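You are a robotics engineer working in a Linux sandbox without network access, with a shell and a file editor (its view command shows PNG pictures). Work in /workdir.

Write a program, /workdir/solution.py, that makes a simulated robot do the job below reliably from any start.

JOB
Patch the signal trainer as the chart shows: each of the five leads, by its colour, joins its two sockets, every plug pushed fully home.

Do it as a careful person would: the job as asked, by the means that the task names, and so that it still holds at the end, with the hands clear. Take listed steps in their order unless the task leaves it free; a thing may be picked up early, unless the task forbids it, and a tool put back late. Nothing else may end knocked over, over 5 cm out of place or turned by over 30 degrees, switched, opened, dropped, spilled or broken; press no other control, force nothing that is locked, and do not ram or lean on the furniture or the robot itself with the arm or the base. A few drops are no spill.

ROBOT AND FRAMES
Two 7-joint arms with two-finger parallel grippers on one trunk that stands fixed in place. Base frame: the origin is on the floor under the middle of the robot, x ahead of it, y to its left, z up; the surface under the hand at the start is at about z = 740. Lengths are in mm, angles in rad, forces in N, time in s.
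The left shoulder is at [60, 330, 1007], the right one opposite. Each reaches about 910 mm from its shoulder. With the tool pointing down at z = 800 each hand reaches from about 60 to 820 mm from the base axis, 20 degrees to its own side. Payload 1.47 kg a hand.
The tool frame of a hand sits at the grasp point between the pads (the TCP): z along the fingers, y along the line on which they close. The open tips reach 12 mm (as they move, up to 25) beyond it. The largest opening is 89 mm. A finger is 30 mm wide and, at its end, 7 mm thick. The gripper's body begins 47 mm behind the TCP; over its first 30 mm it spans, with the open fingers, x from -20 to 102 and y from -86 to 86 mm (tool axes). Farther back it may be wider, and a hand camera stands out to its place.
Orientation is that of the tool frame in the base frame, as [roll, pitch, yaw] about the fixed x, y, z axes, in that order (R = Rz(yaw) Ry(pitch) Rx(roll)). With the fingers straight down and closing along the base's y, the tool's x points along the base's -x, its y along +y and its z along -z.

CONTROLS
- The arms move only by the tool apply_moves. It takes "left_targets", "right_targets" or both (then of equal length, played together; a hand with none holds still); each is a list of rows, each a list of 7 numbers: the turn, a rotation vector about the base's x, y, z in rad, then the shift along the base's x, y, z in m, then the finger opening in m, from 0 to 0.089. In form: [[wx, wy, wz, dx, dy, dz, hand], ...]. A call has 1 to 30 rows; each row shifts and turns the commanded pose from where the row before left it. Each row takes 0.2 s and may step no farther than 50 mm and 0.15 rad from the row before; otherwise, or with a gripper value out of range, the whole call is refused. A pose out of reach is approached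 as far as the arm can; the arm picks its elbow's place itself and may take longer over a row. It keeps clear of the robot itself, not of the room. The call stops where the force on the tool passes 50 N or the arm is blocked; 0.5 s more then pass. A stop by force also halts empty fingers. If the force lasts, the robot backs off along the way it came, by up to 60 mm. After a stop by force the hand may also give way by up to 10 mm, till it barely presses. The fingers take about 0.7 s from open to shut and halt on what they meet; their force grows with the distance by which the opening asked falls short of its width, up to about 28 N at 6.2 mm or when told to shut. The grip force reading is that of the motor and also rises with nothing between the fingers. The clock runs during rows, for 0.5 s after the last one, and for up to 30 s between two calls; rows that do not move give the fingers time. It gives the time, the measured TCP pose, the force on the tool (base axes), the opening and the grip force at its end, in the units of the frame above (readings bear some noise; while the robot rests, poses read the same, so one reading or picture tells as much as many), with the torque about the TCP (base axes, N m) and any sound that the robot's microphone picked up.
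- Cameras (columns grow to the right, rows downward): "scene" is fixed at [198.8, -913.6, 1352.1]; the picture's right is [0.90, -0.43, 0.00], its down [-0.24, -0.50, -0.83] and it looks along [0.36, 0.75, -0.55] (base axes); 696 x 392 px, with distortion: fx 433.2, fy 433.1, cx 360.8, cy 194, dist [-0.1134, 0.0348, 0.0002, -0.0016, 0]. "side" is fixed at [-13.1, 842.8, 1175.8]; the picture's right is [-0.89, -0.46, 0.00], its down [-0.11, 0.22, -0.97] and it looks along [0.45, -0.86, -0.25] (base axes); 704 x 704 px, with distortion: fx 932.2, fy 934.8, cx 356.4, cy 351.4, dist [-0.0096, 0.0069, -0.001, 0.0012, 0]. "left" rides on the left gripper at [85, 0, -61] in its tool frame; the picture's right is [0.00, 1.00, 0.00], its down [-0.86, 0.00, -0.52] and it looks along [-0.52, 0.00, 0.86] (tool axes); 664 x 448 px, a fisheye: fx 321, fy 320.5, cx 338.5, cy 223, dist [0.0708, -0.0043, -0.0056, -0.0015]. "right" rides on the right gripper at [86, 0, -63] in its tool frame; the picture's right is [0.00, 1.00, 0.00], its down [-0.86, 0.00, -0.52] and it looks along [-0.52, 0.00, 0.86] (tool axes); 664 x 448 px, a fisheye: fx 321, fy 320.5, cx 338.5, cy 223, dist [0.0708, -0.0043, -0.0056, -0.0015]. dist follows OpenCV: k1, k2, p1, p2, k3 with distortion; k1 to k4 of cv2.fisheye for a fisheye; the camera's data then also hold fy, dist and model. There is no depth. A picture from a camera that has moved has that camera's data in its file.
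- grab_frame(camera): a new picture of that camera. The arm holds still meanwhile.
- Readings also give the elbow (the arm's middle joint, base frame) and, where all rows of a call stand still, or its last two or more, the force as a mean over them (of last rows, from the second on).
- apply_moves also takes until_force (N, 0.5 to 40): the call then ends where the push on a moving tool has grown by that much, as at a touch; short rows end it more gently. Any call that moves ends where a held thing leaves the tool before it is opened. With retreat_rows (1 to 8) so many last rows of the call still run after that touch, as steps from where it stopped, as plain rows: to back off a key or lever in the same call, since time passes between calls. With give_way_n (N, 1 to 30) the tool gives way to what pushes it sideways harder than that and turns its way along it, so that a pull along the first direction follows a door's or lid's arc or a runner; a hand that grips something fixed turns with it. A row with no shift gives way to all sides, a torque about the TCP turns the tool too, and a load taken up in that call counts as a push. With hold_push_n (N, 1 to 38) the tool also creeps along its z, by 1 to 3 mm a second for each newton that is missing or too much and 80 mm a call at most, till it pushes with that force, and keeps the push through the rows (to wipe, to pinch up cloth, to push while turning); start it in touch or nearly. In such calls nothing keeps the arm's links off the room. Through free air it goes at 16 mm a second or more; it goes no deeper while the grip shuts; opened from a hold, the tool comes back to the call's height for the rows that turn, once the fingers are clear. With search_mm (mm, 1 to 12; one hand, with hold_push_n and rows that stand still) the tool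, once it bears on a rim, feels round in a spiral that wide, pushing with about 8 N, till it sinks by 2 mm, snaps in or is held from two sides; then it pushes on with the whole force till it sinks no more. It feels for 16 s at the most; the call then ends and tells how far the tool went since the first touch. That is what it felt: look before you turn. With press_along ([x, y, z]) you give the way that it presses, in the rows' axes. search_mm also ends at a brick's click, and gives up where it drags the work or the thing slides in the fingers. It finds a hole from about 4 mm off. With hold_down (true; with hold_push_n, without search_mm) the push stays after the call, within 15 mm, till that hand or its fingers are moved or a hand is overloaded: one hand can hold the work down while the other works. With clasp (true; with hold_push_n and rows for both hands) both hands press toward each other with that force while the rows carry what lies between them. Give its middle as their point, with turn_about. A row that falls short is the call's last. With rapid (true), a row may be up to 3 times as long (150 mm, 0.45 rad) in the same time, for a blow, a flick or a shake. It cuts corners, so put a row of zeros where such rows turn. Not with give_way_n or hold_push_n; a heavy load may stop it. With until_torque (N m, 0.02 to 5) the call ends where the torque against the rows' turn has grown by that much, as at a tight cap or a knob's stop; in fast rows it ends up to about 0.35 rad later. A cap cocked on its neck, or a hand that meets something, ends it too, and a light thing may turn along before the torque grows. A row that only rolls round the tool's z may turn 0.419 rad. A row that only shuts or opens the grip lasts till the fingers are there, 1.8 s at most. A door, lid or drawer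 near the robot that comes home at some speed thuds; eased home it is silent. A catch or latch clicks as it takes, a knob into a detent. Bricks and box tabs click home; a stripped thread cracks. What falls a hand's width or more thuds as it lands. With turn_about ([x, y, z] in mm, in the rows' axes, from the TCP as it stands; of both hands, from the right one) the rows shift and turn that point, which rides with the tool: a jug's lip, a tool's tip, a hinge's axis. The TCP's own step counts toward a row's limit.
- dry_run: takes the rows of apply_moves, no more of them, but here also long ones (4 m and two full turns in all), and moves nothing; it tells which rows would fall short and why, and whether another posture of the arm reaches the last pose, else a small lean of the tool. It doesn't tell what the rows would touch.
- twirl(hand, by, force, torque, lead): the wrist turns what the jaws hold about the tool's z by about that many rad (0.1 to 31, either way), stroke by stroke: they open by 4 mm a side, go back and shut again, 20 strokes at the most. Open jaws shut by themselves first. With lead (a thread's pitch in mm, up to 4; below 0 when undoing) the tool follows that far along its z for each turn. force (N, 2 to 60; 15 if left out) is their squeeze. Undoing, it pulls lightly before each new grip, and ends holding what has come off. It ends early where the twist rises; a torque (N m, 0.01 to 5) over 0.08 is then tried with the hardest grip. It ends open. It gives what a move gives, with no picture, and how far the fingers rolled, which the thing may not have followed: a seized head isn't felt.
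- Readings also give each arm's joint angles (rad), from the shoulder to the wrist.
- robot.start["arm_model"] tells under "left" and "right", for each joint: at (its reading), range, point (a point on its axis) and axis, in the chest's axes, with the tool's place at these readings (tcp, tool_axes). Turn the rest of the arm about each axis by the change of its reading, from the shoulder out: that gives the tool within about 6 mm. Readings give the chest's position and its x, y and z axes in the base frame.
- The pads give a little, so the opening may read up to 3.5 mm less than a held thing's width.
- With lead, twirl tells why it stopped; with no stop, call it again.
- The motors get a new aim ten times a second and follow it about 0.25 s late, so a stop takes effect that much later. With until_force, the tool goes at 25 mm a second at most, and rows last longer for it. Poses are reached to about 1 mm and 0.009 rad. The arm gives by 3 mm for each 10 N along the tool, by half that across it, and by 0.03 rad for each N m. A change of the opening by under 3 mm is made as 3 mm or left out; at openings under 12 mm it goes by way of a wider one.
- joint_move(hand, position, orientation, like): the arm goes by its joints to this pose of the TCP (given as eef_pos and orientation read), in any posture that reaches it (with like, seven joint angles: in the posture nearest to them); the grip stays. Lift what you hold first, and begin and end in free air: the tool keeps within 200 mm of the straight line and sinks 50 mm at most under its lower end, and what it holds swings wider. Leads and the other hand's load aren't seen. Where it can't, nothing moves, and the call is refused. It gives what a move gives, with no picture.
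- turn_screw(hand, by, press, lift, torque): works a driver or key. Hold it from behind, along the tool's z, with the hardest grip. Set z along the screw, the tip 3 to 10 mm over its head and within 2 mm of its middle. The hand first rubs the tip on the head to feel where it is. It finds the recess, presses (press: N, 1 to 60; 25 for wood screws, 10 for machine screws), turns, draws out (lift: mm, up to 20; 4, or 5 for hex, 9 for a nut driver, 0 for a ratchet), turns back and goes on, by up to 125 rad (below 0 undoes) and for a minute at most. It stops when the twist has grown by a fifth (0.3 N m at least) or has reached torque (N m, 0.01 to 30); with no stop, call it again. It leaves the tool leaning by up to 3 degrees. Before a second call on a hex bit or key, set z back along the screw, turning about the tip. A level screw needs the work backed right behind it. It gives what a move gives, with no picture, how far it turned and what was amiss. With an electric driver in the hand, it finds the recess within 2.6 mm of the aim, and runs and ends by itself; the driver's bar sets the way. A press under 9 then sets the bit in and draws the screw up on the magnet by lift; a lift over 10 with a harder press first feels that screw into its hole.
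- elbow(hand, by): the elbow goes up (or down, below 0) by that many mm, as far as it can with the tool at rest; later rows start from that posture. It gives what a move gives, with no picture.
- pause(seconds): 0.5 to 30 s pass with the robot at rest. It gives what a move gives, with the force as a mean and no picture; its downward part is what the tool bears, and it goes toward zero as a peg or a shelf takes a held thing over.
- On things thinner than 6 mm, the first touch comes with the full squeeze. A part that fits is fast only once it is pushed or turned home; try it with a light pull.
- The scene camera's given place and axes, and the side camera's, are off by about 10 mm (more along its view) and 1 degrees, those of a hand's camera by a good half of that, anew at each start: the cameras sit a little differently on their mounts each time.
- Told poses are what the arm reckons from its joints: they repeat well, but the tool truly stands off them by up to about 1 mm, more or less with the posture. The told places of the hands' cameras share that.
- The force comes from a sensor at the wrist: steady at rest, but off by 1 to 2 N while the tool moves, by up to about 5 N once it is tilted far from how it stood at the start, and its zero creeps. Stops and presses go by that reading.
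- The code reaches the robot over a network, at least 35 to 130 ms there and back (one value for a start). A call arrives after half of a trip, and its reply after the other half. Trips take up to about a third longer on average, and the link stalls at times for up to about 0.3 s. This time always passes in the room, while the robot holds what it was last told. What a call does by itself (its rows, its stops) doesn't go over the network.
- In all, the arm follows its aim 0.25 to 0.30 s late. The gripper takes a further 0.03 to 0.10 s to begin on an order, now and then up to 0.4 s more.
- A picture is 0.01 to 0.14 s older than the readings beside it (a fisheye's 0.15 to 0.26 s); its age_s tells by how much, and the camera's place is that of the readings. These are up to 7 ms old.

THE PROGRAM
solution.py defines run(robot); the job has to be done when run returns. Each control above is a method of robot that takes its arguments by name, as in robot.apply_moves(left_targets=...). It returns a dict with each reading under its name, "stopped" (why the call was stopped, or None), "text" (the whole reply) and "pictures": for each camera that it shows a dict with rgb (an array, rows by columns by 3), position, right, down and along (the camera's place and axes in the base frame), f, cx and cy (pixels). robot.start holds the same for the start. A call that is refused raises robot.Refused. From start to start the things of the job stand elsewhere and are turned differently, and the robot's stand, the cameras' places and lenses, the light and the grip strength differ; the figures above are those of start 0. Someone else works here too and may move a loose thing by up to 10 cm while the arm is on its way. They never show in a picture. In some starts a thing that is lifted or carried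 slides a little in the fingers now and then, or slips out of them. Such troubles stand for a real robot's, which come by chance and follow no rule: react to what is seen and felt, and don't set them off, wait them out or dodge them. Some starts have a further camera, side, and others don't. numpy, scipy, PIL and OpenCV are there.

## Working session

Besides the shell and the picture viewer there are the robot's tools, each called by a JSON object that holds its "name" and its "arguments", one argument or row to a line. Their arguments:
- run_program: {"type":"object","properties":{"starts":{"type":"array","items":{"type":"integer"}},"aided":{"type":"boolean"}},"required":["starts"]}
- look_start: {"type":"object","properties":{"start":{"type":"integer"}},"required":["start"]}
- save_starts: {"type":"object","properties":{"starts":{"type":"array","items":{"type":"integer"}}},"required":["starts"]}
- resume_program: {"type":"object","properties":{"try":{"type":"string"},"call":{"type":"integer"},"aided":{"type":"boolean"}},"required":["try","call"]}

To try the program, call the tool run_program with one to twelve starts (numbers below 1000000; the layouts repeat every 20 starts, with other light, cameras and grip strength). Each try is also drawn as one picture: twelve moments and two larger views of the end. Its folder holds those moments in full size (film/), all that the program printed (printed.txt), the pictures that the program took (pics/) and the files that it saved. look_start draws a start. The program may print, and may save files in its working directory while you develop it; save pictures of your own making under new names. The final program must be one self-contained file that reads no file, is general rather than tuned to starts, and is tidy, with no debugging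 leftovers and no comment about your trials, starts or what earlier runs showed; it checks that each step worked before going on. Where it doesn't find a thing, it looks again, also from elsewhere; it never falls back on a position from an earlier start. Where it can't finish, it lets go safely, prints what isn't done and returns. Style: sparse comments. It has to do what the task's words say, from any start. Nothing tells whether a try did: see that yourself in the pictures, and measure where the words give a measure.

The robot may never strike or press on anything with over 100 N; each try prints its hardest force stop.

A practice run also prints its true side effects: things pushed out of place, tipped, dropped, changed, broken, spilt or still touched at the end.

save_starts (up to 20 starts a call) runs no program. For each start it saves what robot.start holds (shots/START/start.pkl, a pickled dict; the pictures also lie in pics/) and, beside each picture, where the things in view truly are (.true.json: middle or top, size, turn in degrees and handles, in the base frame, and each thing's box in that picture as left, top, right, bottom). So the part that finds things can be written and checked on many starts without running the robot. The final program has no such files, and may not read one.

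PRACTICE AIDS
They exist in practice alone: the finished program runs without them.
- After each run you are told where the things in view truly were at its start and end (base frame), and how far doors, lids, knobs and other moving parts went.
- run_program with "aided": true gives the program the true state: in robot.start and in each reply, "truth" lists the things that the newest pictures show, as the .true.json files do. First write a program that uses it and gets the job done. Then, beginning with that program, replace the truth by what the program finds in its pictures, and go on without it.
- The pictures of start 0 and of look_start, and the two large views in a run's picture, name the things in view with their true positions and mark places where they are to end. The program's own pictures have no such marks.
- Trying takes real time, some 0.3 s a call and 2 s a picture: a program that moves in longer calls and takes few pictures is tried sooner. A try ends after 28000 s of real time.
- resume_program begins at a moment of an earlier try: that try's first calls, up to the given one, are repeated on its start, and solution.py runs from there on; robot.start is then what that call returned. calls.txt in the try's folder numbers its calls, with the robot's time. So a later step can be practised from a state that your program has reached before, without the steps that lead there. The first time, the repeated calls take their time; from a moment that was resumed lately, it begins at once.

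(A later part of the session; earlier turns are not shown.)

```bash
cd /workdir/dev && cat head.py
```

```text
"""Patches the signal trainer with the right arm, guided by the camera on its hand."""
import contextlib
import itertools

import cv2
import numpy as np
from scipy import ndimage
from scipy.optimize import least_squares
from scipy.spatial.transform import Rotation

# Sockets are counted from the left of the panel.
RINGS = 'red red blue yellow yellow yellow green red blue green white white'.split()
CHART = {'red': (1, 7), 'blue': (2, 8), 'yellow': (4, 5), 'green': (6, 9), 'white': (10, 11)}
# Hue, its tolerance and full saturation.
HUES = {'red': (0, 16, 0.62), 'yellow': (46, 14, 0.58), 'green': (130, 35, 0.38), 'blue': (220, 25, 0.52)}

TABLE = 740.0
SOCKET_Z = TABLE + 46
SOCKET_PITCH = 35.0
TRAINER = np.array([110.0, 444.0, 110.0])
PLUG_HALF = 7.0
PLUG_FACE = 12.7
PLUG_TIP = 29.0
PIN_LENGTH = PLUG_TIP - PLUG_FACE
LEAD_SPAN = 370.0
FINGERTIP = 25.1
TRAVEL_Z = TABLE + 145
SHOULDER = np.array([60.0, -330.0, 1007.0])
UP = np.array([0.0, 0.0, 1.0])
DEG = np.pi / 180
ELBOW_PLAY = 12 * DEG
PROUD = 3.0
MOST_TRIES = 30


# ---------------------------------------------------------------- geometry

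def unit(v):
    return v / np.linalg.norm(v, axis=-1, keepdims=True)


def wrap(angle):
    return (angle + np.pi) % (2 * np.pi) - np.pi


def heading(yaw):
    return np.array([np.cos(yaw), np.sin(yaw), 0.0])


def bearing(v):
    return np.arctan2(v[1], v[0])


def at_height(point, z):
    return np.array([point[0], point[1], z])


def ramp(x, low, high):
    return np.clip((x - low) / (high - low), 0, 1)


def lattice(*ranges):
    return np.array(list(itertools.product(*ranges)), float)


def tool_axes(yaw, pitch=0.0, roll=0.0):
    """Fingers down and the camera looking toward yaw; pitch leans the hand back, roll to its right."""
    return Rotation.from_euler('ZXY', [yaw, roll, -pitch]).as_matrix() @ np.diag([-1.0, 1.0, -1.0])


def section(x, half, corner):
    """Outline of a rounded square across a plug's axis."""
    quarter, step = np.divmod(np.arange(12), 3)
    middle, angle = (quarter * 90 + 45) * DEG, (quarter * 90 + step * 45) * DEG
    inner = (half - corner) * np.sqrt(2)
    return np.stack([np.full(12, x), inner * np.cos(middle) + corner * np.cos(angle),
                     inner * np.sin(middle) + corner * np.sin(angle)], 1)


BODY = np.vstack([section(12.5, 7.1, 3.3), section(-12.5, 7.1, 3.3)])
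SLEEVE = np.vstack([section(-12.5, 4.6, 4.6), section(-26, 2.7, 2.7)])
PIN = np.vstack([section(12.5, 2, 2), section(PLUG_TIP, 2, 2)])
TAIL = np.vstack([section(-26, 3, 3), section(-34, 7, 7)])


class Box:
    def __init__(self, middle, axes, size):
        self.middle, self.axes, self.half = middle, axes, np.array(size) / 2

    def gap(self, points):
        beyond = np.abs((points - self.middle) @ self.axes) - self.half
        return (np.linalg.norm(beyond.clip(0), axis=-1) + beyond.max(-1).clip(None, 0)).min()


class Plug:
    """A plug's body; its x axis points along the pin."""

    def __init__(self, colour, at, yaw):
        self.colour, self.at, self.yaw = colour, np.array(at, float), wrap(yaw)
        self.axes = np.stack([heading(yaw), heading(yaw + np.pi / 2), UP], 1)
        self.score, self.view = 0.0, None

    def place(self, points):
        return self.at + np.asarray(points, float) @ self.axes.T

    def box(self):
        return Box(self.place([-3, 0, 0]), self.axes, [34, 14, 14])


class Panel:
    def __init__(self, middle, yaw):
        self.middle, self.yaw = np.array(middle, float), yaw
        self.inward, self.left = heading(yaw), heading(yaw + np.pi / 2)
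        self.sockets = self.middle + np.outer(5.5 - np.arange(12), self.left) * SOCKET_PITCH

    def point(self, along, before, z):
        return at_height(self.middle + along * self.left - before * self.inward, z)

    def before(self, points):
        return (self.middle - points) @ self.inward

    def box(self):
        middle = self.point(0, -TRAINER[0] / 2, TABLE + TRAINER[2] / 2)
        return Box(middle, np.stack([self.inward, self.left, UP], 1), TRAINER)

    def seated(self, k, proud=0.0):
        return Plug(RINGS[k], at_height(self.sockets[k] - (PLUG_FACE + proud) * self.inward, SOCKET_Z), self.yaw)


# ---------------------------------------------------------------- vision

class View:
    """A picture of a hand's fisheye camera; mount corrects the told pose of the camera."""

    def __init__(self, picture, mount):
        self.rgb = picture['rgb']
        self.told_at = np.array(picture['position'], float)
        self.told_axes = np.array([picture[k] for k in ('right', 'down', 'along')], float).T
        self.focal = np.array([picture['f'], picture['fy']], float)
        self.centre = np.array([picture['cx'], picture['cy']], float)
        self.lens = [*picture['dist'][::-1], 1.0]
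        self.set_mount(mount)
        self.balance()
        self.cache = {}

    def set_mount(self, mount):
        self.at = self.told_at + self.told_axes @ mount[:3]
        self.axes = self.told_axes @ Rotation.from_rotvec(mount[3:]).as_matrix()

    def balance(self):
        """Takes the grey table as the reference for colour and brightness."""
        image = cv2.GaussianBlur(self.rgb.astype(np.float32), (0, 0), 0.6) + 1
        rows, columns = np.mgrid[0:image.shape[0]:6, 0:image.shape[1]:6]
        steep = self.rays(np.dstack([columns, rows]))[..., 2]
        below = image[rows, columns][steep < np.quantile(steep, 0.6)]
        grey = below[below.min(1) > 0.65 * below.max(1)]
        grey = grey[grey[:, 1] > 0.6 * np.quantile(grey[:, 1], 0.8)]
        warmth = grey[:, 0] / grey[:, 2]
        table = grey[warmth < np.quantile(warmth, 0.3) * 1.03]
        cast = np.median(table / table[:, 1:2], 0) * np.median(table[:, 1])
        self.image = image / cast.astype(np.float32)
        self.hsv = cv2.cvtColor(self.image, cv2.COLOR_RGB2HSV)

    def project(self, points):
        p = (np.asarray(points, float) - self.at) @ self.axes
        radius = np.hypot(p[..., 0], p[..., 1]) + 1e-9
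        angle = np.minimum(np.arctan2(radius, p[..., 2]), 1.4)
        stretch = angle * np.polyval(self.lens, angle ** 2) / radius
        return p[..., :2] * stretch[..., None] * self.focal + self.centre

    def rays(self, pixels):
        q = (np.asarray(pixels, float) - self.centre) / self.focal
        angle = radius = np.linalg.norm(q, axis=-1, keepdims=True) + 1e-9
        for _ in range(8):
            angle = radius / np.polyval(self.lens, angle ** 2)
        return np.concatenate([q / radius * np.sin(angle), np.cos(angle)], -1) @ self.axes.T

    def on_plane(self, pixels, point, normal=UP):
        rays = self.rays(pixels)
        return self.at + rays * (((point - self.at) @ normal) / (rays @ normal))[..., None]

    def scale(self, point):
        return self.focal[0] / np.linalg.norm(point - self.at)

    def share(self, kind):
        """How much each pixel looks like a lead of this colour, or like the bare 'table'."""
        if kind not in self.cache:
            self.cache[kind] = self.classify(kind).astype(np.float32)
        return self.cache[kind]

    def classify(self, kind):
        hue, saturation, value = np.moveaxis(self.hsv, 2, 0)
        if kind in HUES:
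            middle, span, full = HUES[kind]
            off = np.abs((hue - middle + 180) % 360 - 180)
            return ramp(off, 1.3 * span, 0.8 * span) * ramp(saturation / full, 0.4, 1) * ramp(value, 0.1, 0.22)
        smooth = cv2.GaussianBlur(self.image, (0, 0), 0.8)
        warmth = np.log(smooth[..., 0] / smooth[..., 2])
        plain = (saturation < 0.1) & (value > 0.65)
        if kind == 'table':
            return plain & (np.abs(warmth) < 0.05) & (self.share('white') < 0.5)
        shrink = min(1.0, (self.at[2] - TABLE) / self.focal[0] / 2)
        ground = np.where(plain, value * 100, 100).clip(0, 255).astype(np.uint8)
        ground = cv2.medianBlur(cv2.resize(ground, None, fx=shrink, fy=shrink, interpolation=cv2.INTER_AREA), 25)
        lighter = value * 100 / cv2.resize(ground, value.shape[::-1]) - 1
        return ramp(lighter / 0.3 + warmth.clip(None, 0.1) / 0.08, 0.3, 1.1) * ramp(saturation, 0.2, 0.15)

    def sample(self, image, points):
        pixels = self.project(points)
        values = ndimage.map_coordinates(image, pixels.reshape(-1, 2).T[::-1], order=1)
        return values.reshape(pixels.shape[:-1])

    def outside(self, points, pixels):
        """Distance of the pixels from the outline of a convex body, below 0 inside it."""
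        hull = cv2.convexHull(self.project(points).astype(np.float32))[:, 0].astype(float)
        normals = unit((np.roll(hull, -1, 0) - hull)[:, ::-1] * [1, -1] + 1e-9)
        return (pixels @ normals.T - (hull * normals).sum(1)).max(1)

    def dark_spots(self, sigma):
        if sigma not in self.cache:
            level = np.log(self.hsv[..., 2] + 0.18)
            xx, yy, xy = (ndimage.gaussian_filter(level, sigma, order=o) for o in ((0, 2), (2, 0), (1, 1)))
            spot = np.sqrt((xx * yy - xy * xy).clip(0)) * sigma ** 2 * (xx > 0)
            y, x = np.add(np.nonzero(((spot == ndimage.maximum_filter(spot, 7)) & (spot > 0.06))[2:-2, 2:-2]), 2)
            shift = [(a - b) / (2 * (a + b - 2 * spot[y, x]))
                     for a, b in ((spot[y, x - 1], spot[y, x + 1]), (spot[y - 1, x], spot[y + 1, x]))]
            self.cache[sigma] = np.stack([x + shift[0], y + shift[1]], 1), spot[y, x]
        return self.cache[sigma]


def find_panel(view):
    """The row of coloured rings as (panel, {socket: pixel}), or None."""
    pixels, colours = [], []
    for colour in HUES:
        _, _, stats, centres = cv2.connectedComponentsWithStats((view.share(colour) > 0.3).astype(np.uint8))
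        for (_, _, width, height, area), centre in zip(stats[1:], centres[1:]):
            if area > 8 and max(width, height) < 50:
                pixels.append(centre)
                colours.append(colour)
    if len(pixels) < 6:
        return None
    spots = view.on_plane(pixels, SOCKET_Z * UP)[:, :2]
    same = np.array(colours)[:, None] == np.array(RINGS)
    pairs = np.argwhere(same)
    best, found = 5.0, None
    for i, a in pairs:
        for j, b in pairs[pairs[:, 1] > a + 2]:
            step = (spots[j] - spots[i]) / (b - a)
            if abs(np.hypot(*step) / SOCKET_PITCH - 1) > 0.15 or step[1] > -0.6 * SOCKET_PITCH:
                continue
            row = spots[i] + np.outer(np.arange(12) - a, step)
            gaps = np.linalg.norm(spots[:, None] - row, axis=2) + 99 * ~same
            score = (1 - (gaps.min(0) / 7) ** 2).clip(0).sum()
            if score > best:
                seen = {k: pixels[gaps[:, k].argmin()] for k in range(12) if gaps[:, k].min() < 6}
                best, found = score, (Panel([*row.mean(0), SOCKET_Z], np.arctan2(step[0], -step[1])), seen)
    return found


def find_holes(view, panel, sockets, reach):
    """{socket: pixel} for the holes that show within reach (mm) of where the panel has them."""
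    seen = {}
    for k in sockets:
        scale = view.scale(panel.sockets[k])
        spots, strength = view.dark_spots(round(2 * max(1.2, 1.35 * scale)) / 2)
        near = np.linalg.norm(spots - view.project(panel.sockets[k]), axis=1) < reach * scale
        if near.any():
            seen[k] = spots[near][strength[near].argmax()]
    return seen


def label_view(view, panel, k, spare=0):
    """The print over socket k as if seen from straight ahead, a pixel to the millimetre."""
    across, up = np.arange(-19 - spare, 20 + spare), np.arange(11 - spare, 41 + spare)
    points = panel.sockets[k] + across[:, None] * panel.left + up[:, None, None] * UP
    return cv2.GaussianBlur(view.sample(view.hsv[..., 2], points), (0, 0), 1.2)


def learn_labels(views, panel):
    """{socket: its label} from the sharpest view in which nothing hides it."""
    labels = {}
    for k, socket in enumerate(panel.sockets):
        for view in sorted(views, key=lambda v: v.scale(socket) * unit(socket - v.at) @ panel.inward):
            label = label_view(view, panel, k)
            darkest, dark, light = np.quantile(label, [0, 0.25, 0.9])
            if light > 0.4 and dark > 0.7 * light and 0.25 * light < darkest < 0.85 * light:
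                labels[k] = label
    return labels


def find_labels(view, panel, labels):
    """{socket: pixel} as told by the labels, which no plug hides."""
    seen, spare = {}, 14
    for k, label in labels.items():
        score = cv2.matchTemplate(label_view(view, panel, k, spare), label, cv2.TM_CCOEFF_NORMED)
        _, best, _, place = cv2.minMaxLoc(cv2.resize(score, None, fx=5, fy=5, interpolation=cv2.INTER_CUBIC))
        across, up = (np.array(place) - 2) / 5 - spare
        if best > 0.8 and max(abs(across), abs(up)) < spare - 1:
            seen[k] = view.project(panel.sockets[k] + across * panel.left + up * UP)
    return seen


def hole_errors(view, panel, seen):
    return (view.project(panel.sockets[list(seen)]) - np.reshape(list(seen.values()), (-1, 2))).ravel()


def fit_mount(sightings, mount, panel):
    """The camera's mount and the panel's pose from the sockets seen in several views, and the misfit."""
    def misfit(x):
        errors = [x[:3] / 20, x[3:6] / 0.03]
        for view, seen in sightings:
            view.set_mount(x[:6])
            errors.append(hole_errors(view, Panel(x[6:9], x[9]), seen))
        return np.concatenate(errors)

    x = least_squares(misfit, np.r_[mount, panel.middle, panel.yaw], loss='soft_l1', f_scale=0.7, x_scale='jac').x
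    return x[:6], Panel(x[6:9], x[9]), np.quantile(np.abs(misfit(x)[6:]), 0.8)


def fit_panel(view, panel, seen):
    """The panel, slid on the table to match these holes."""
    def slid(x):
        return Panel(panel.middle + [x[0], x[1], 0], panel.yaw + x[2] / 200)

    def misfit(x):
        return np.r_[hole_errors(view, slid(x), seen), x / 10]

    return slid(least_squares(misfit, np.zeros(3), loss='cauchy', f_scale=1.0).x)


def follow_panel(view, panel, filled):
    """The panel where its rings and plugs show best, in case the trainer was shifted."""
    glow = {c: cv2.GaussianBlur(cv2.dilate(view.share(c), np.ones((5, 5))), (0, 0), 2) for c in HUES}

    def match(trial, shifts):
        marks = [trial.seated(k).at if k in filled else trial.sockets[k] for k in range(10)]
        return sum(view.sample(glow[colour], mark + shifts) for colour, mark in zip(RINGS, marks))

    present = match(panel, np.zeros((1, 3)))[0]
    shifts, yaws = lattice(np.arange(-120, 121, 3), np.arange(-120, 121, 3), [0]), panel.yaw + np.arange(-25, 26) * DEG
    scores = np.array([match(Panel(panel.middle, yaw), shifts) for yaw in yaws])
    i, j = np.unravel_index(scores.argmax(), scores.shape)
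    return Panel(panel.middle + shifts[j], yaws[i]) if scores[i, j] > max(3.5, present + 1.5) else panel


def margin(view, plug, pixels):
    return np.minimum(view.outside(plug.place(BODY), pixels), view.outside(plug.place(SLEEVE), pixels))


def patch(view, plug, reach):
    """The pixels on and around a plug, but for those where its pin and cord may be."""
    scale = view.scale(plug.at)
    outline, step = view.project(plug.place(np.vstack([BODY, SLEEVE]))), max(1, int(0.8 * scale))
    low = np.maximum(outline.min(0) - reach * scale, 0).astype(int)
    high = np.maximum(np.minimum(outline.max(0) + reach * scale, view.rgb.shape[1::-1]).astype(int), low)
    pixels = np.mgrid[low[0]:high[0]:step, low[1]:high[1]:step].reshape(2, -1).T
    distance = margin(view, plug, pixels)
    around = (distance < reach * scale) & (view.outside(plug.place(TAIL), pixels) > 0)
    if plug.colour == 'white':
        around &= view.outside(plug.place(PIN), pixels) > scale
    return pixels[around | (distance < 0)]


def rate(view, plug):
    pixels = patch(view, plug, 3.5)
    seen, distance = view.share(plug.colour)[pixels[:, 1], pixels[:, 0]], margin(view, plug, pixels)
    inner, outer = seen[distance < -0.5], seen[distance > 0.5]
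    return inner.mean() - outer.mean() if min(len(inner), len(outer)) > 10 else 0.0


def refine(view, plug):
    """Slides and turns a level plug until its outline fits the picture."""
    for blur in (1.5, 0.5):
        pixels = patch(view, plug, 5)
        if len(pixels) < 30:
            return plug
        seen, soft = view.share(plug.colour)[pixels[:, 1], pixels[:, 0]], max(1, blur * view.scale(plug.at))

        def moved(x):
            return Plug(plug.colour, plug.at + [x[0] - 10, x[1] - 10, 0], plug.yaw + (x[2] - 10) / 20)

        def misfit(x):
            return 0.5 - 0.5 * np.tanh(margin(view, moved(x), pixels) / soft) - seen

        plug = moved(least_squares(misfit, np.full(3, 10.0), diff_step=0.01, max_nfev=8, xtol=1e-3, ftol=1e-3).x)
    plug.score, plug.view = rate(view, plug), view
    return plug


def cord_from(view, colour, at, yaw, spread):
    """How clearly a cord runs on from a point, about in this direction, and its own direction."""
    yaws = yaw + np.linspace(-spread, spread, 25)
    points = at + np.array([heading(a) for a in yaws])[:, None] * np.arange(7, 24, 2)[:, None]
    match = view.sample(view.share(colour), points).mean(1)
    return match.max(), yaws[match.argmax()]


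def trace_cord(view, plug, length):
    """Pieces of a plug's cord, 10 mm apart and each pointing back toward the plug."""
    at, yaw = view.on_plane(view.project(plug.place([-26, 0, 0])), (TABLE + 3) * UP), plug.yaw + np.pi
    pieces = []
    while 10 * len(pieces) < length:
        match, yaw = cord_from(view, plug.colour, at, yaw, 0.8)
        if match < 0.3:
            break
        at = at + 10 * heading(yaw)
        pieces.append(Plug(plug.colour, at_height(at, TABLE + PLUG_HALF), yaw + np.pi))
    return pieces


def find_plugs(view, colour, centre, radius, panel, seated):
    """The plugs of a colour that lie on the table, the best match first."""
    steps = np.arange(-radius, radius, 1.5)
    grid = np.stack(np.meshgrid(centre[0] + steps, centre[1] + steps, [TABLE + PLUG_HALF]), -1)[:, :, 0]
    flat = view.sample(view.share(colour), grid)
    mass = ndimage.gaussian_filter(flat, 3)
    blob = mass - ndimage.gaussian_filter(flat, 12)
    peaks = (mass == ndimage.maximum_filter(mass, 13)) & (mass > 0.5) & (blob > 0.25) & (panel.before(grid) > -40)
    around = np.array([22 * heading(a) for a in np.arange(24) * 15 * DEG])
    found = []
    for seed in grid[peaks][np.argsort(-blob[peaks])][:10]:
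        pixel = view.project(seed)[None]
        if (panel.box().gap(seed) < 2 or view.sample(view.share('table'), seed + around).mean() < 0.15
                or any(margin(view, plug, pixel) < 2 for plug in seated if plug.colour == colour)):
            continue
        guess = max((Plug(colour, seed, yaw) for yaw in np.arange(8) * np.pi / 8), key=lambda p: rate(view, p))
        both = [refine(view, Plug(colour, seed, guess.yaw + flip)) for flip in (0, np.pi)]
        for plug in both:
            plug.score += 0.25 * (cord_from(view, colour, plug.place([-26, 0, -3]), plug.yaw + np.pi, 1.2)[0] - 1)
        plug = max(both, key=lambda p: p.score)
        if plug.score > 0.5:
            found.append(plug)
    found.sort(key=lambda p: -p.score)
    return [p for i, p in enumerate(found) if all(np.linalg.norm(p.at - q.at) > 12 for q in found[:i])]


def standing_proud(view, panel, k):
    """How far the plug in socket k is from home, or None where none shows there."""
    trials = np.arange(-3, 16, 0.5)
    scores = [rate(view, panel.seated(k, proud)) for proud in trials]
    return trials[np.argmax(scores)] if max(scores) > 0.45 else None
```

```bash
cd /workdir/dev && cat body.py
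```

```text
# ---------------------------------------------------------------- motion

class Arm:
    def __init__(self, robot, side):
        self.robot, self.side, self.snapped = robot, side, False
        self.note(robot.start)
        self.opening, self.mount = min(self.width, 89.0), np.zeros(6)

    def note(self, reply):
        self.stopped, self.settled = reply['stopped'], False
        self.snapped |= 'snap' in reply['text']
        self.at = np.array(reply[self.side + '_eef_pos'])
        self.angles = list(reply[self.side + '_orientation'])
        self.axes = Rotation.from_euler('xyz', self.angles).as_matrix()
        self.joints = np.array(reply[self.side + '_joint angles'])
        self.elbow = np.array(reply[self.side + '_elbow'])
        self.width = reply[self.side + '_grip_width']
        self.force = np.array(reply.get(self.side + '_mean force', reply[self.side + '_wrist_force']))

    def holding(self):
        return self.opening == 0 and self.width > 11

    def row(self, turn=(0, 0, 0), shift=(0, 0, 0)):
        return [*map(float, turn), *(float(s) / 1000 for s in shift), float(self.opening) / 1000]

    def play(self, rows, **options):
        """Tells whether all rows ran without a stop."""
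        for i in range(0, len(rows), 30):
            self.note(self.robot.apply_moves(**{self.side + '_targets': rows[i:i + 30]}, **options))
            if self.stopped:
                return False
        self.settled = rows[-2:] == [self.row()] * 2
        return True

    def shift(self, by, step=40.0, rest=1, **options):
        count = max(1, int(np.ceil(np.linalg.norm(by) / step)))
        return self.play([self.row(shift=by / count)] * count + [self.row()] * rest, **options)

    def move(self, at, axes, spin=0.0, rest=2, **options):
        """Goes straight to a pose; spin says which way round the hand turns about the vertical."""
        spun = Rotation.from_rotvec(spin * UP)
        rest_turn = (spun.inv() * Rotation.from_matrix(axes @ self.axes.T)).as_rotvec()
        shift = at - self.at
        count = int(np.ceil(max(np.linalg.norm(shift) / 40, (abs(spin) + np.linalg.norm(rest_turn)) / 0.14, 1)))
        share = np.linspace(0, 1, count + 1)[:, None]
        path = Rotation.from_rotvec(share * spin * UP) * Rotation.from_rotvec(share * rest_turn)
        rows = [self.row(turn, shift / count) for turn in (path[1:] * path[:-1].inv()).as_rotvec()]
        return self.play(rows + [self.row()] * rest, **options) and self.is_near(at, axes, 4, 0.05)

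    def is_near(self, at, axes, distance, angle):
        return np.linalg.norm(at - self.at) < distance and np.abs(axes - self.axes).max() < angle

    def spin_to(self, at, yaw):
        """The turn toward yaw that keeps the last joint within its range."""
        azimuth = bearing(at - SHOULDER)
        joint = wrap(np.pi + azimuth - yaw)
        if joint * self.joints[6] < 0 and abs(joint) > np.pi - ELBOW_PLAY:
            joint += 2 * np.pi * np.sign(self.joints[6])
        rough = self.joints[6] - joint + azimuth - bearing(self.at - self.elbow)
        return rough + wrap(yaw - bearing(-self.axes[:, 0]) - rough)

    def travel(self, at, axes):
        """Goes to a pose in free air, the other way round if the wrist runs out of turn."""
        for attempt in range(3):
            spin = self.spin_to(at, bearing(-axes[:, 0]))
            if attempt and abs(self.joints[6]) > 2.9 and spin * self.joints[6] < -0.1:
                spin -= 2 * np.pi * np.sign(spin)
            if self.move(at, axes, spin):
                return True
            if self.opening == 0 and not self.holding():
                break
        return False

    def rise(self, z=TRAVEL_Z):
        """Backs off along the fingers."""
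        for _ in range(2):
            if self.at[2] < z - 5:
                self.shift(self.axes[:, 2] * (z - self.at[2]) / self.axes[2, 2], rest=0)

    def unwind(self):
        """The first and third joint can wind up against each other until one meets its stop."""
        if np.abs(self.joints[[0, 2]]).max() > 1.3:
            like = [0.0, 0.0, 0.0, 2.0, 0.0, 1.4, float(self.joints[6])]
            with contextlib.suppress(self.robot.Refused):
                self.note(self.robot.joint_move(hand=self.side, position=self.at.tolist(), orientation=self.angles, like=like))

    def grip(self, opening):
        self.opening = min(opening, 89.0)
        self.play([self.row()] * 3)

    def look(self):
        if not self.settled:
            self.play([self.row()] * 2)
        return View(self.robot.grab_frame(camera=self.side)['pictures'][self.side], self.mount)


class Grip:
    """A way to take a plug; only a square one holds it well enough to plug it in."""

    def __init__(self, plug, turn=0.0, lean=0.0, opening=24.0, back=8.0, lift=1.5, aside=0.0):
        self.plug, self.turn, self.opening = plug, turn, opening
        self.square = turn == 0 and abs(lean) < 9 * DEG
        self.axes = tool_axes(plug.yaw + turn, 0, lean)
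        sunk = (PLUG_HALF - lift - (opening / 2 + 7) * abs(np.sin(lean))) / np.cos(lean)
        self.at = plug.place([-back, aside, 0]) - (FINGERTIP - sunk) * self.axes[:, 2]
        self.above = self.at + self.axes[:, 2] * (TRAVEL_Z - self.at[2]) / self.axes[2, 2]

    def hand(self):
        """Points on the fingers, their knuckles, the gripper's body and the camera."""
        inner, across = self.opening / 2, np.linspace(-15, 15, 5)
        half = np.vstack([lattice(across, [inner, inner + 7], np.linspace(FINGERTIP, 10, 4)),
                          lattice(across, [inner, inner + 14], np.linspace(10, -25, 6)),
                          lattice(across, np.linspace(40, inner + 51, 6), [-47, -65, -85]),
                          lattice(np.linspace(-20, 102, 13), np.linspace(0, 40, 5), [-47, -65, -85])])
        return self.at + np.vstack([half, half * [1, -1, 1]]) @ self.axes.T

    def gap(self, boxes):
        hand = self.hand()
        return min(box.gap(hand) for box in boxes)

    def cord_in_the_way(self, view):
        """Whether a cord lies where the fingers come down or close."""
        side = np.arange(10.5, self.opening / 2 + 8)
        points = at_height(self.at, TABLE + 2) + lattice(np.arange(-16, 17), np.r_[side, -side], [0]) @ self.plug.axes.T
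        return sum((view.sample(view.share(colour), points) > 0.6).sum() for colour in CHART) > 10


def reachable(at, axes):
    wrist = at - 247 * axes[:, 2] - SHOULDER
    return np.hypot(np.hypot(*wrist[:2]) - 76, wrist[2]) < 640


def first_clear(grips, boxes):
    """The first grip within reach that keeps off the boxes, of which the first is the trainer."""
    return next((g for g in grips if g.gap(boxes[:1]) > 3 and g.gap(boxes) > 1 and reachable(g.at, g.axes)), None)


# ---------------------------------------------------------------- the job

class Job:
    def __init__(self, robot):
        self.robot, self.arm = robot, Arm(robot, 'right')
        self.panel = self.labels = self.overview = None
        self.filled, self.home = set(), set()
        self.lying, self.mistaken = [], []
        self.tries = dict.fromkeys(CHART, 0)

    # ---- looking

    def facing(self, turn=0.0, pitch=0.0, roll=0.0):
        """The hand toward the panel, turned and rolled toward the side where the wrist has room."""
        side = np.sign(self.arm.joints[6])
        return tool_axes(self.panel.yaw + side * turn * DEG, pitch * DEG, side * roll * DEG)

    def look_from(self, at, pitch=0.0):
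        arm = self.arm
        arm.rise()
        arm.travel(at, tool_axes(bearing(at - SHOULDER) + np.sign(arm.joints[6]) * 12 * DEG, pitch * DEG))
        return arm.look()

    def spot_panel(self):
        found = find_panel(self.arm.look())
        for x, y in ((400, -280), (450, -120), (420, -450), (300, -280)):
            found = found or find_panel(self.look_from(np.array([x, y, TABLE + 320])))
        self.panel = found and found[0]
        return bool(found)

    def calibrate(self):
        """Finds the panel and the camera's true mount from five views of the sockets."""
        if not self.spot_panel():
            return False
        arm, side, sightings = self.arm, np.sign(self.arm.joints[6]), []
        for along, before, z, *angles in ((-60, 130, 220, 25, 0, 0), (-100, 90, 120, 25, 20, 0), (-20, 90, 120, 25, 15, 20),
                                          (-20, 90, 120, 35, 0, -20), (-170, 120, 160, 80, 0, 0)):
            arm.move(self.panel.point(side * along, before, TABLE + z), self.facing(*angles), rest=3)
            view = arm.look()
            found = find_panel(view)
            if found:
                sightings.append((view, found[1]))
        if len(sightings) < 4:
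            return False
        mount, panel, _ = fit_mount(sightings, arm.mount, self.panel)
        sightings = [(view, find_holes(view, panel, range(12), 2)) for view, _ in sightings]
        mount, panel, misfit = fit_mount(sightings, mount, panel)
        if misfit > 0.7 or sum(len(seen) for _, seen in sightings) < 30:
            return False
        arm.mount, self.panel = mount, panel
        self.labels = learn_labels([view for view, _ in sightings], panel)
        return True

    def track_panel(self, view):
        """Corrects the panel's pose by its labels and empty sockets; returns those that were seen."""
        seen = find_labels(view, self.panel, self.labels)
        if len(seen) >= 3:
            self.panel = fit_panel(view, self.panel, seen)
            seen = find_labels(view, self.panel, self.labels)
        seen.update(find_holes(view, self.panel, set(range(12)) - self.filled, 2.5 if len(seen) >= 3 else 4))
        self.panel = fit_panel(view, self.panel, seen)
        return seen

    def seated(self):
        return [self.panel.seated(k) for k in self.filled]

    def missing(self, colour):
        return [k for k in CHART[colour] if k not in self.filled]

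    def plausible(self, plug):
        def apart(others):
            return [np.linalg.norm(p.at - plug.at) for p in others if p.colour == plug.colour]

        return all(d < LEAD_SPAN + 20 for d in apart(self.seated())) and sum(d < 15 for d in apart(self.mistaken)) < 2

    def survey(self):
        """Finds the loose plugs, from further places while some are missing."""
        found = []
        for i, (along, before, z) in enumerate(((0, 125, 300), (170, 150, 220), (-170, 150, 220), (0, 260, 200))):
            view = self.look_from(self.panel.point(along, before, TABLE + z), -15)
            if i == 0:
                self.arm.unwind()
                self.overview = view
            if len(find_labels(view, self.panel, self.labels)) < 3:
                self.panel = follow_panel(view, self.panel, self.filled)
            self.track_panel(view)
            for colour in filter(self.missing, CHART):
                found += find_plugs(view, colour, self.panel.point(0, 170, 0), 400, self.panel, self.seated())
            self.lying = []
            for plug in sorted(filter(self.plausible, found), key=lambda p: -p.score):
                mates = [p for p in self.lying if p.colour == plug.colour]
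                if len(mates) < len(self.missing(plug.colour)) and all(np.linalg.norm(p.at - plug.at) > 15 for p in mates):
                    self.lying.append(plug)
            if sum(p.score > 0.65 for p in self.lying) == 10 - len(self.filled):
                break

    # ---- planning

    def choose(self):
        """The next plug and its socket: a lead is finished first, then the one nearest to the panel follows."""
        def order(colour):
            before = np.mean([self.panel.before(p.at) for p in self.lying if p.colour == colour])
            return self.tries[colour] // 5, len(self.missing(colour)), before

        colour = min({p.colour for p in self.lying}, key=order)
        plugs = sorted((p for p in self.lying if p.colour == colour), key=lambda p: -p.at @ self.panel.left)
        sockets = self.missing(colour)
        if len(plugs) < 2:
            return plugs[0], min(sockets, key=lambda k: np.linalg.norm(self.panel.sockets[k] - plugs[0].at))
        # The plug that the wrist can turn the short way goes first, so the loose end isn't twisted.
        first = int(bearing(self.panel.sockets[sockets[1]] - SHOULDER) > self.panel.yaw + DEG - ELBOW_PLAY)
        return plugs[first], sockets[first]

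    def others(self, plug):
        return [p for p in self.lying + self.seated() if np.linalg.norm(p.at - plug.at) > 9]

    def other_end(self, plug):
        return next((p.at for p in self.others(plug) if p.colour == plug.colour), None)

    def obstacles(self, plug):
        return [self.panel.box()] + [p.box() for p in self.others(plug)]

    def plan(self, plug):
        """The best grip on a plug that clears the trainer and the other plugs, or None."""
        away = np.sign(plug.axes[:, 1] @ self.panel.inward) * DEG
        grips = [Grip(plug, lean=lean * away, opening=opening, lift=1.5 - lean / 10)
                 for lean in (0, 4, 8) for opening in (24, 20)]
        grips = [grip for grip in grips if not grip.cord_in_the_way(plug.view)]
        grips += [Grip(plug, turn, 0, opening, back, 4.8) for turn, back in ((0, 8), (np.pi, 4)) for opening in (24, 20)]
        grips += [Grip(plug, 0, lean * away, 22, 2, 0.5) for lean in (12, 16, 20)]
        grips += [Grip(plug, turn * DEG, 0, 54, 6, 4.5, -np.sign(turn) * aside)
                  for aside in (0, 6, 12, 16) for turn in (90, -90, 80, -80, 100, -100)]
        return first_clear(grips, self.obstacles(plug))

    def free_spot(self, plug):
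        """The nearest bare place where the plug can be taken squarely."""
        view, end, boxes = self.overview, self.other_end(plug), self.obstacles(plug)
        bare = np.maximum(view.share('table'), cv2.dilate(view.share(plug.colour), np.ones((5, 5))))
        footprint = lattice(np.arange(-32, 33, 2), np.arange(-21, 22, 1.5), [-PLUG_HALF])
        options = lattice(np.arange(-200, 201, 8), np.arange(-200, 201, 8), np.arange(-180, 180, 30))
        for dx, dy, turn in options[np.argsort(np.linalg.norm(options * [1, 1, 0.8], axis=1))]:
            spot = Plug(plug.colour, plug.at + [dx, dy, 0], plug.yaw + turn * DEG)
            inside = 75 < self.panel.before(spot.at) < 250 and (spot.at - self.panel.middle) @ self.panel.left > -200
            if (inside and (end is None or np.linalg.norm(spot.at - end) < LEAD_SPAN - 25)
                    and view.sample(bare, spot.place(footprint)).mean() > 0.995 and Grip(spot).gap(boxes) > 8):
                return spot
        return Plug(plug.colour, self.panel.point(0, 200, TABLE + PLUG_HALF), self.panel.yaw)

    def socket_axes(self, k):
        """The hand square to the panel, rolled where that is needed to reach the socket."""
        poses = (Grip(self.panel.seated(k), lean=roll * DEG) for roll in range(0, 17, 4))
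        return next((g.axes for g in poses if reachable(g.at, g.axes)), tool_axes(self.panel.yaw, 0, 20 * DEG))

    # ---- handling

    def aim(self, plug):
        """Goes over a plug and measures it from there; returns it and a grip for it, each or None."""
        arm, grip = self.arm, self.plan(plug) or Grip(plug)
        for _ in range(3):
            arm.opening = grip.opening
            arm.travel(grip.above, grip.axes)
            found = find_plugs(arm.look(), plug.colour, plug.at, 40, self.panel, self.seated())
            if not found:
                self.mistaken.append(plug)
                return None, None
            self.lying = [p for p in self.lying if p is not plug]
            plug = min(found, key=lambda p: np.linalg.norm(p.at - plug.at))
            self.lying.append(plug)
            grip = self.plan(plug)
            if grip is None or arm.is_near(grip.above, grip.axes, 15, 0.2):
                break
        return plug, grip

    def take(self, grip):
        """Feels its way down and closes the fingers; tells whether they hold something."""
        arm, down = self.arm, grip.axes[:, 2]
        arm.opening, near = grip.opening, grip.at - 16 * down
        if not (arm.travel(grip.above, grip.axes) and arm.move(near, grip.axes, rest=1, until_force=6)):
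            return False
        arm.move(near, grip.axes, rest=0)
        if not arm.shift(grip.at - arm.at, step=2.5, until_force=2.5):
            if arm.at[2] > grip.at[2] + 5:
                return False
            arm.shift(-down)
        arm.grip(0)
        if grip.square and arm.width > 18.2:
            # A cord is caught beside the plug.
            arm.grip(grip.opening)
            arm.shift(-3.5 * down)
            arm.grip(0)
            grip.square = arm.width < 18.2
        raised = np.clip((arm.width - 14.4) / 2, 0, 1.6) * UP
        grip.held = (grip.plug.at + raised - arm.at) @ arm.axes * [1, 0, 1]
        return arm.holding()

    def lift(self, plug):
        """Rises to travelling height, a little toward the lead's other end so that the cord stays slack."""
        arm, end = self.arm, self.other_end(plug)
        arm.rise(TRAVEL_Z - 55)
        if end is not None and arm.holding():
            slack = 35 * unit(at_height(end - arm.at, 0))
            slack -= max(0, slack @ self.panel.inward) * self.panel.inward
            arm.move(at_height(arm.at + slack, TRAVEL_Z), arm.axes, rest=0)
        arm.rise()
        return arm.holding()

    def set_down(self, grip):
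        arm, spot = self.arm, self.free_spot(grip.plug)
        axes = tool_axes(spot.yaw + grip.turn)
        at = spot.at - axes @ grip.held
        arm.rise()
        if arm.travel(at_height(at, TRAVEL_Z), axes):
            arm.move(at_height(at, TABLE + FINGERTIP + 40), axes, rest=0)
        if arm.holding():
            arm.shift((TABLE + FINGERTIP + 1.5 - arm.at[2]) * UP, step=3, until_force=2.5)

    def let_go(self):
        self.arm.grip(max(24.0, self.arm.width + 8) if self.arm.opening == 0 else self.arm.opening)
        self.arm.rise()
        self.arm.opening = 24.0

    def drag(self, pieces, pull, view):
        """Pinches the first free piece of a cord and draws it along itself, into the open part of the table."""
        arm, panel = self.arm, self.panel
        grips = sorted((Grip(piece, back=0, lift=0.3) for piece in pieces), key=lambda g: g.cord_in_the_way(view))
        grip = first_clear(grips, [panel.box()] + [p.box() for p in self.lying + self.seated()])
        if grip is None:
            return False
        self.take(grip)
        if arm.opening == 0 and arm.width > 1.5:
            goal = grip.plug.place([pull, 0, 0])
            along, before = np.clip([(goal - panel.middle) @ panel.left, panel.before(goal)], [-190, 140], [220, 250])
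            arm.shift(25 * UP, rest=0)
            arm.shift(panel.point(along, before, arm.at[2]) - arm.at, until_force=4)
        self.let_go()
        return True

    def haul_in(self, seated):
        """Pulls at the cord of a lead whose loose plug is nowhere to be seen."""
        self.tries[seated.colour] += 1
        return self.drag(trace_cord(self.overview, seated, 340)[:11:-1], 90, self.overview)

    def tip(self, grip):
        return self.arm.at + self.arm.axes @ (grip.held - [PLUG_TIP, 0, 0])

    def depth(self, grip):
        return -self.panel.before(self.tip(grip))

    def line_up(self, grip, k):
        """Brings the pin of the held plug just before socket k; tells whether it got there."""
        arm = self.arm

        def target(gap):
            return at_height(self.panel.sockets[k] - gap * self.panel.inward, SOCKET_Z)

        def pose(gap):
            axes = self.socket_axes(k)
            return target(gap) - axes @ (grip.held - [PLUG_TIP, 0, 0]), axes

        at, axes = pose(22)
        if not (arm.travel(at_height(at, TRAVEL_Z), axes) and arm.move(at, axes, rest=3, until_force=10)):
            return False
        view = arm.look()
        if not (arm.holding() and self.track_panel(view, 1) and arm.move(*pose(7), rest=3)):
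            return False
        self.track_panel(arm.look(), 1)
        for _ in range(3):
            error = target(3) - self.tip(grip)
            if np.linalg.norm(error) > 0.4:
                arm.shift(error)
        return arm.holding()

    def enter(self, grip):
        """Slides the pin into the socket, feeling round for it if the pin meets the rim."""
        arm, inward = self.arm, self.panel.inward
        if not arm.shift(10 * inward, step=1.5, until_force=7) and self.depth(grip) < 4:
            arm.play([arm.row()] * 3, hold_push_n=9, search_mm=5, press_along=inward.tolist())
        return arm.holding() and self.depth(grip) > 3.5

    def push_home(self, grip, unloaded, limit):
        """Pushes in stages, giving way sideways, till the plug has snapped in or the force is at its limit."""
        arm, inward = self.arm, self.panel.inward
        step = np.clip(PIN_LENGTH - self.depth(grip), 2, 10) * inward
        for _ in range(14):
            arm.shift(step, step=2)
            load = arm.force - unloaded
            push = -load @ inward
            if push > (11 if arm.snapped else limit) or self.depth(grip) > PIN_LENGTH + 4 or not arm.holding():
                break
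            step = 2 * inward + np.clip((load + push * inward) / 10, -0.5, 0.5)
        arm.shift(min(0, 1 - push) / 2.8 * inward)

    def insert(self, grip, k):
        """Leaves the held plug in socket k, or else on the table."""
        arm = self.arm
        if self.line_up(grip, k):
            unloaded, arm.snapped = arm.force, False
            if self.enter(grip):
                self.push_home(grip, unloaded, 26)
            if arm.snapped or self.depth(grip) > 10:
                self.let_go()
                return self.secure(k, arm.snapped)
            arm.shift(-(self.depth(grip) + 20) * self.panel.inward, step=4)
        if arm.holding():
            self.set_down(grip)
        self.let_go()

    def secure(self, k, snapped):
        """Checks by eye that the plug in socket k is home, and pushes it again while it isn't."""
        arm, allowed = self.arm, PROUD if snapped else PROUD / 2
        self.filled.add(k)
        self.home.discard(k)
        for limit in 26, 36, None:
            view = arm.look()
            self.track_panel(view)
            proud = standing_proud(view, self.panel, k)
            if proud is not None and proud < allowed:
                self.home.add(k)
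            if k in self.home or limit is None:
                return
            lean = np.arcsin(self.socket_axes(k)[2, 1])
            grip = Grip(self.panel.seated(k, max(proud or 0, 0)), lean=lean, lift=1.5 - 19 * lean)
            unloaded, arm.snapped, allowed = arm.force, False, PROUD
            if self.take(grip):
                self.push_home(grip, unloaded, limit)
            elif arm.opening == 0:
                self.filled.discard(k)
            self.let_go()
            if k not in self.filled:
                return

    def patch_one(self, plug, k):
        self.tries[plug.colour] += 1
        plug, grip = self.aim(plug)
        taken = grip and self.take(grip)
        if taken and self.lift(plug):
            if grip.square:
                return self.insert(grip, k)
            self.set_down(grip)
        self.let_go()
        if plug and not taken:
            self.drag(trace_cord(plug.view, plug, 190)[2:], -60, plug.view)

    def inspect(self):
        """Looks at all ten sockets from close by and sees to any plug that isn't home."""
        for group in (1, 2), (4, 5, 6), (7, 8, 9), (10, 11):
            middle = self.panel.sockets[list(group)].mean(0)
            view = self.look_from(at_height(middle - 40 * self.panel.inward, TRAVEL_Z))
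            self.track_panel(view)
            for k, proud in [(k, standing_proud(view, self.panel, k)) for k in group]:
                if k in self.filled if proud is None else proud >= PROUD or k not in self.home:
                    self.arm.travel(Grip(self.panel.seated(k)).above, self.socket_axes(k))
                    self.secure(k, k in self.home)

    def work(self):
        Arm(self.robot, 'left').move(np.array([380.0, 330.0, 1130.0]), tool_axes(45 * DEG), rest=0)
        if not any(self.calibrate() for _ in range(3)):
            print('The panel of the trainer was not found.')
            return
        self.arm.opening = 24.0
        for _ in range(3):
            while len(self.filled) < 10 and sum(self.tries.values()) < MOST_TRIES:
                self.survey()
                if self.lying:
                    self.patch_one(*self.choose())
                elif not any(self.haul_in(plug) for plug in self.seated() if self.missing(plug.colour)):
                    break
            self.inspect()
            if len(self.filled) == 10 or sum(self.tries.values()) >= MOST_TRIES:
                break
        self.look_from(self.panel.point(0, 200, TABLE + 280))


def run(robot):
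    job = Job(robot)
    try:
        job.work()
    except robot.Refused as refusal:
        print(f'A move was refused: {refusal}')
        job.let_go()
    for colour, sockets in CHART.items():
        if not job.home.issuperset(sockets):
            print(f'Not done: the {colour} lead is not plugged home at both ends.')
```

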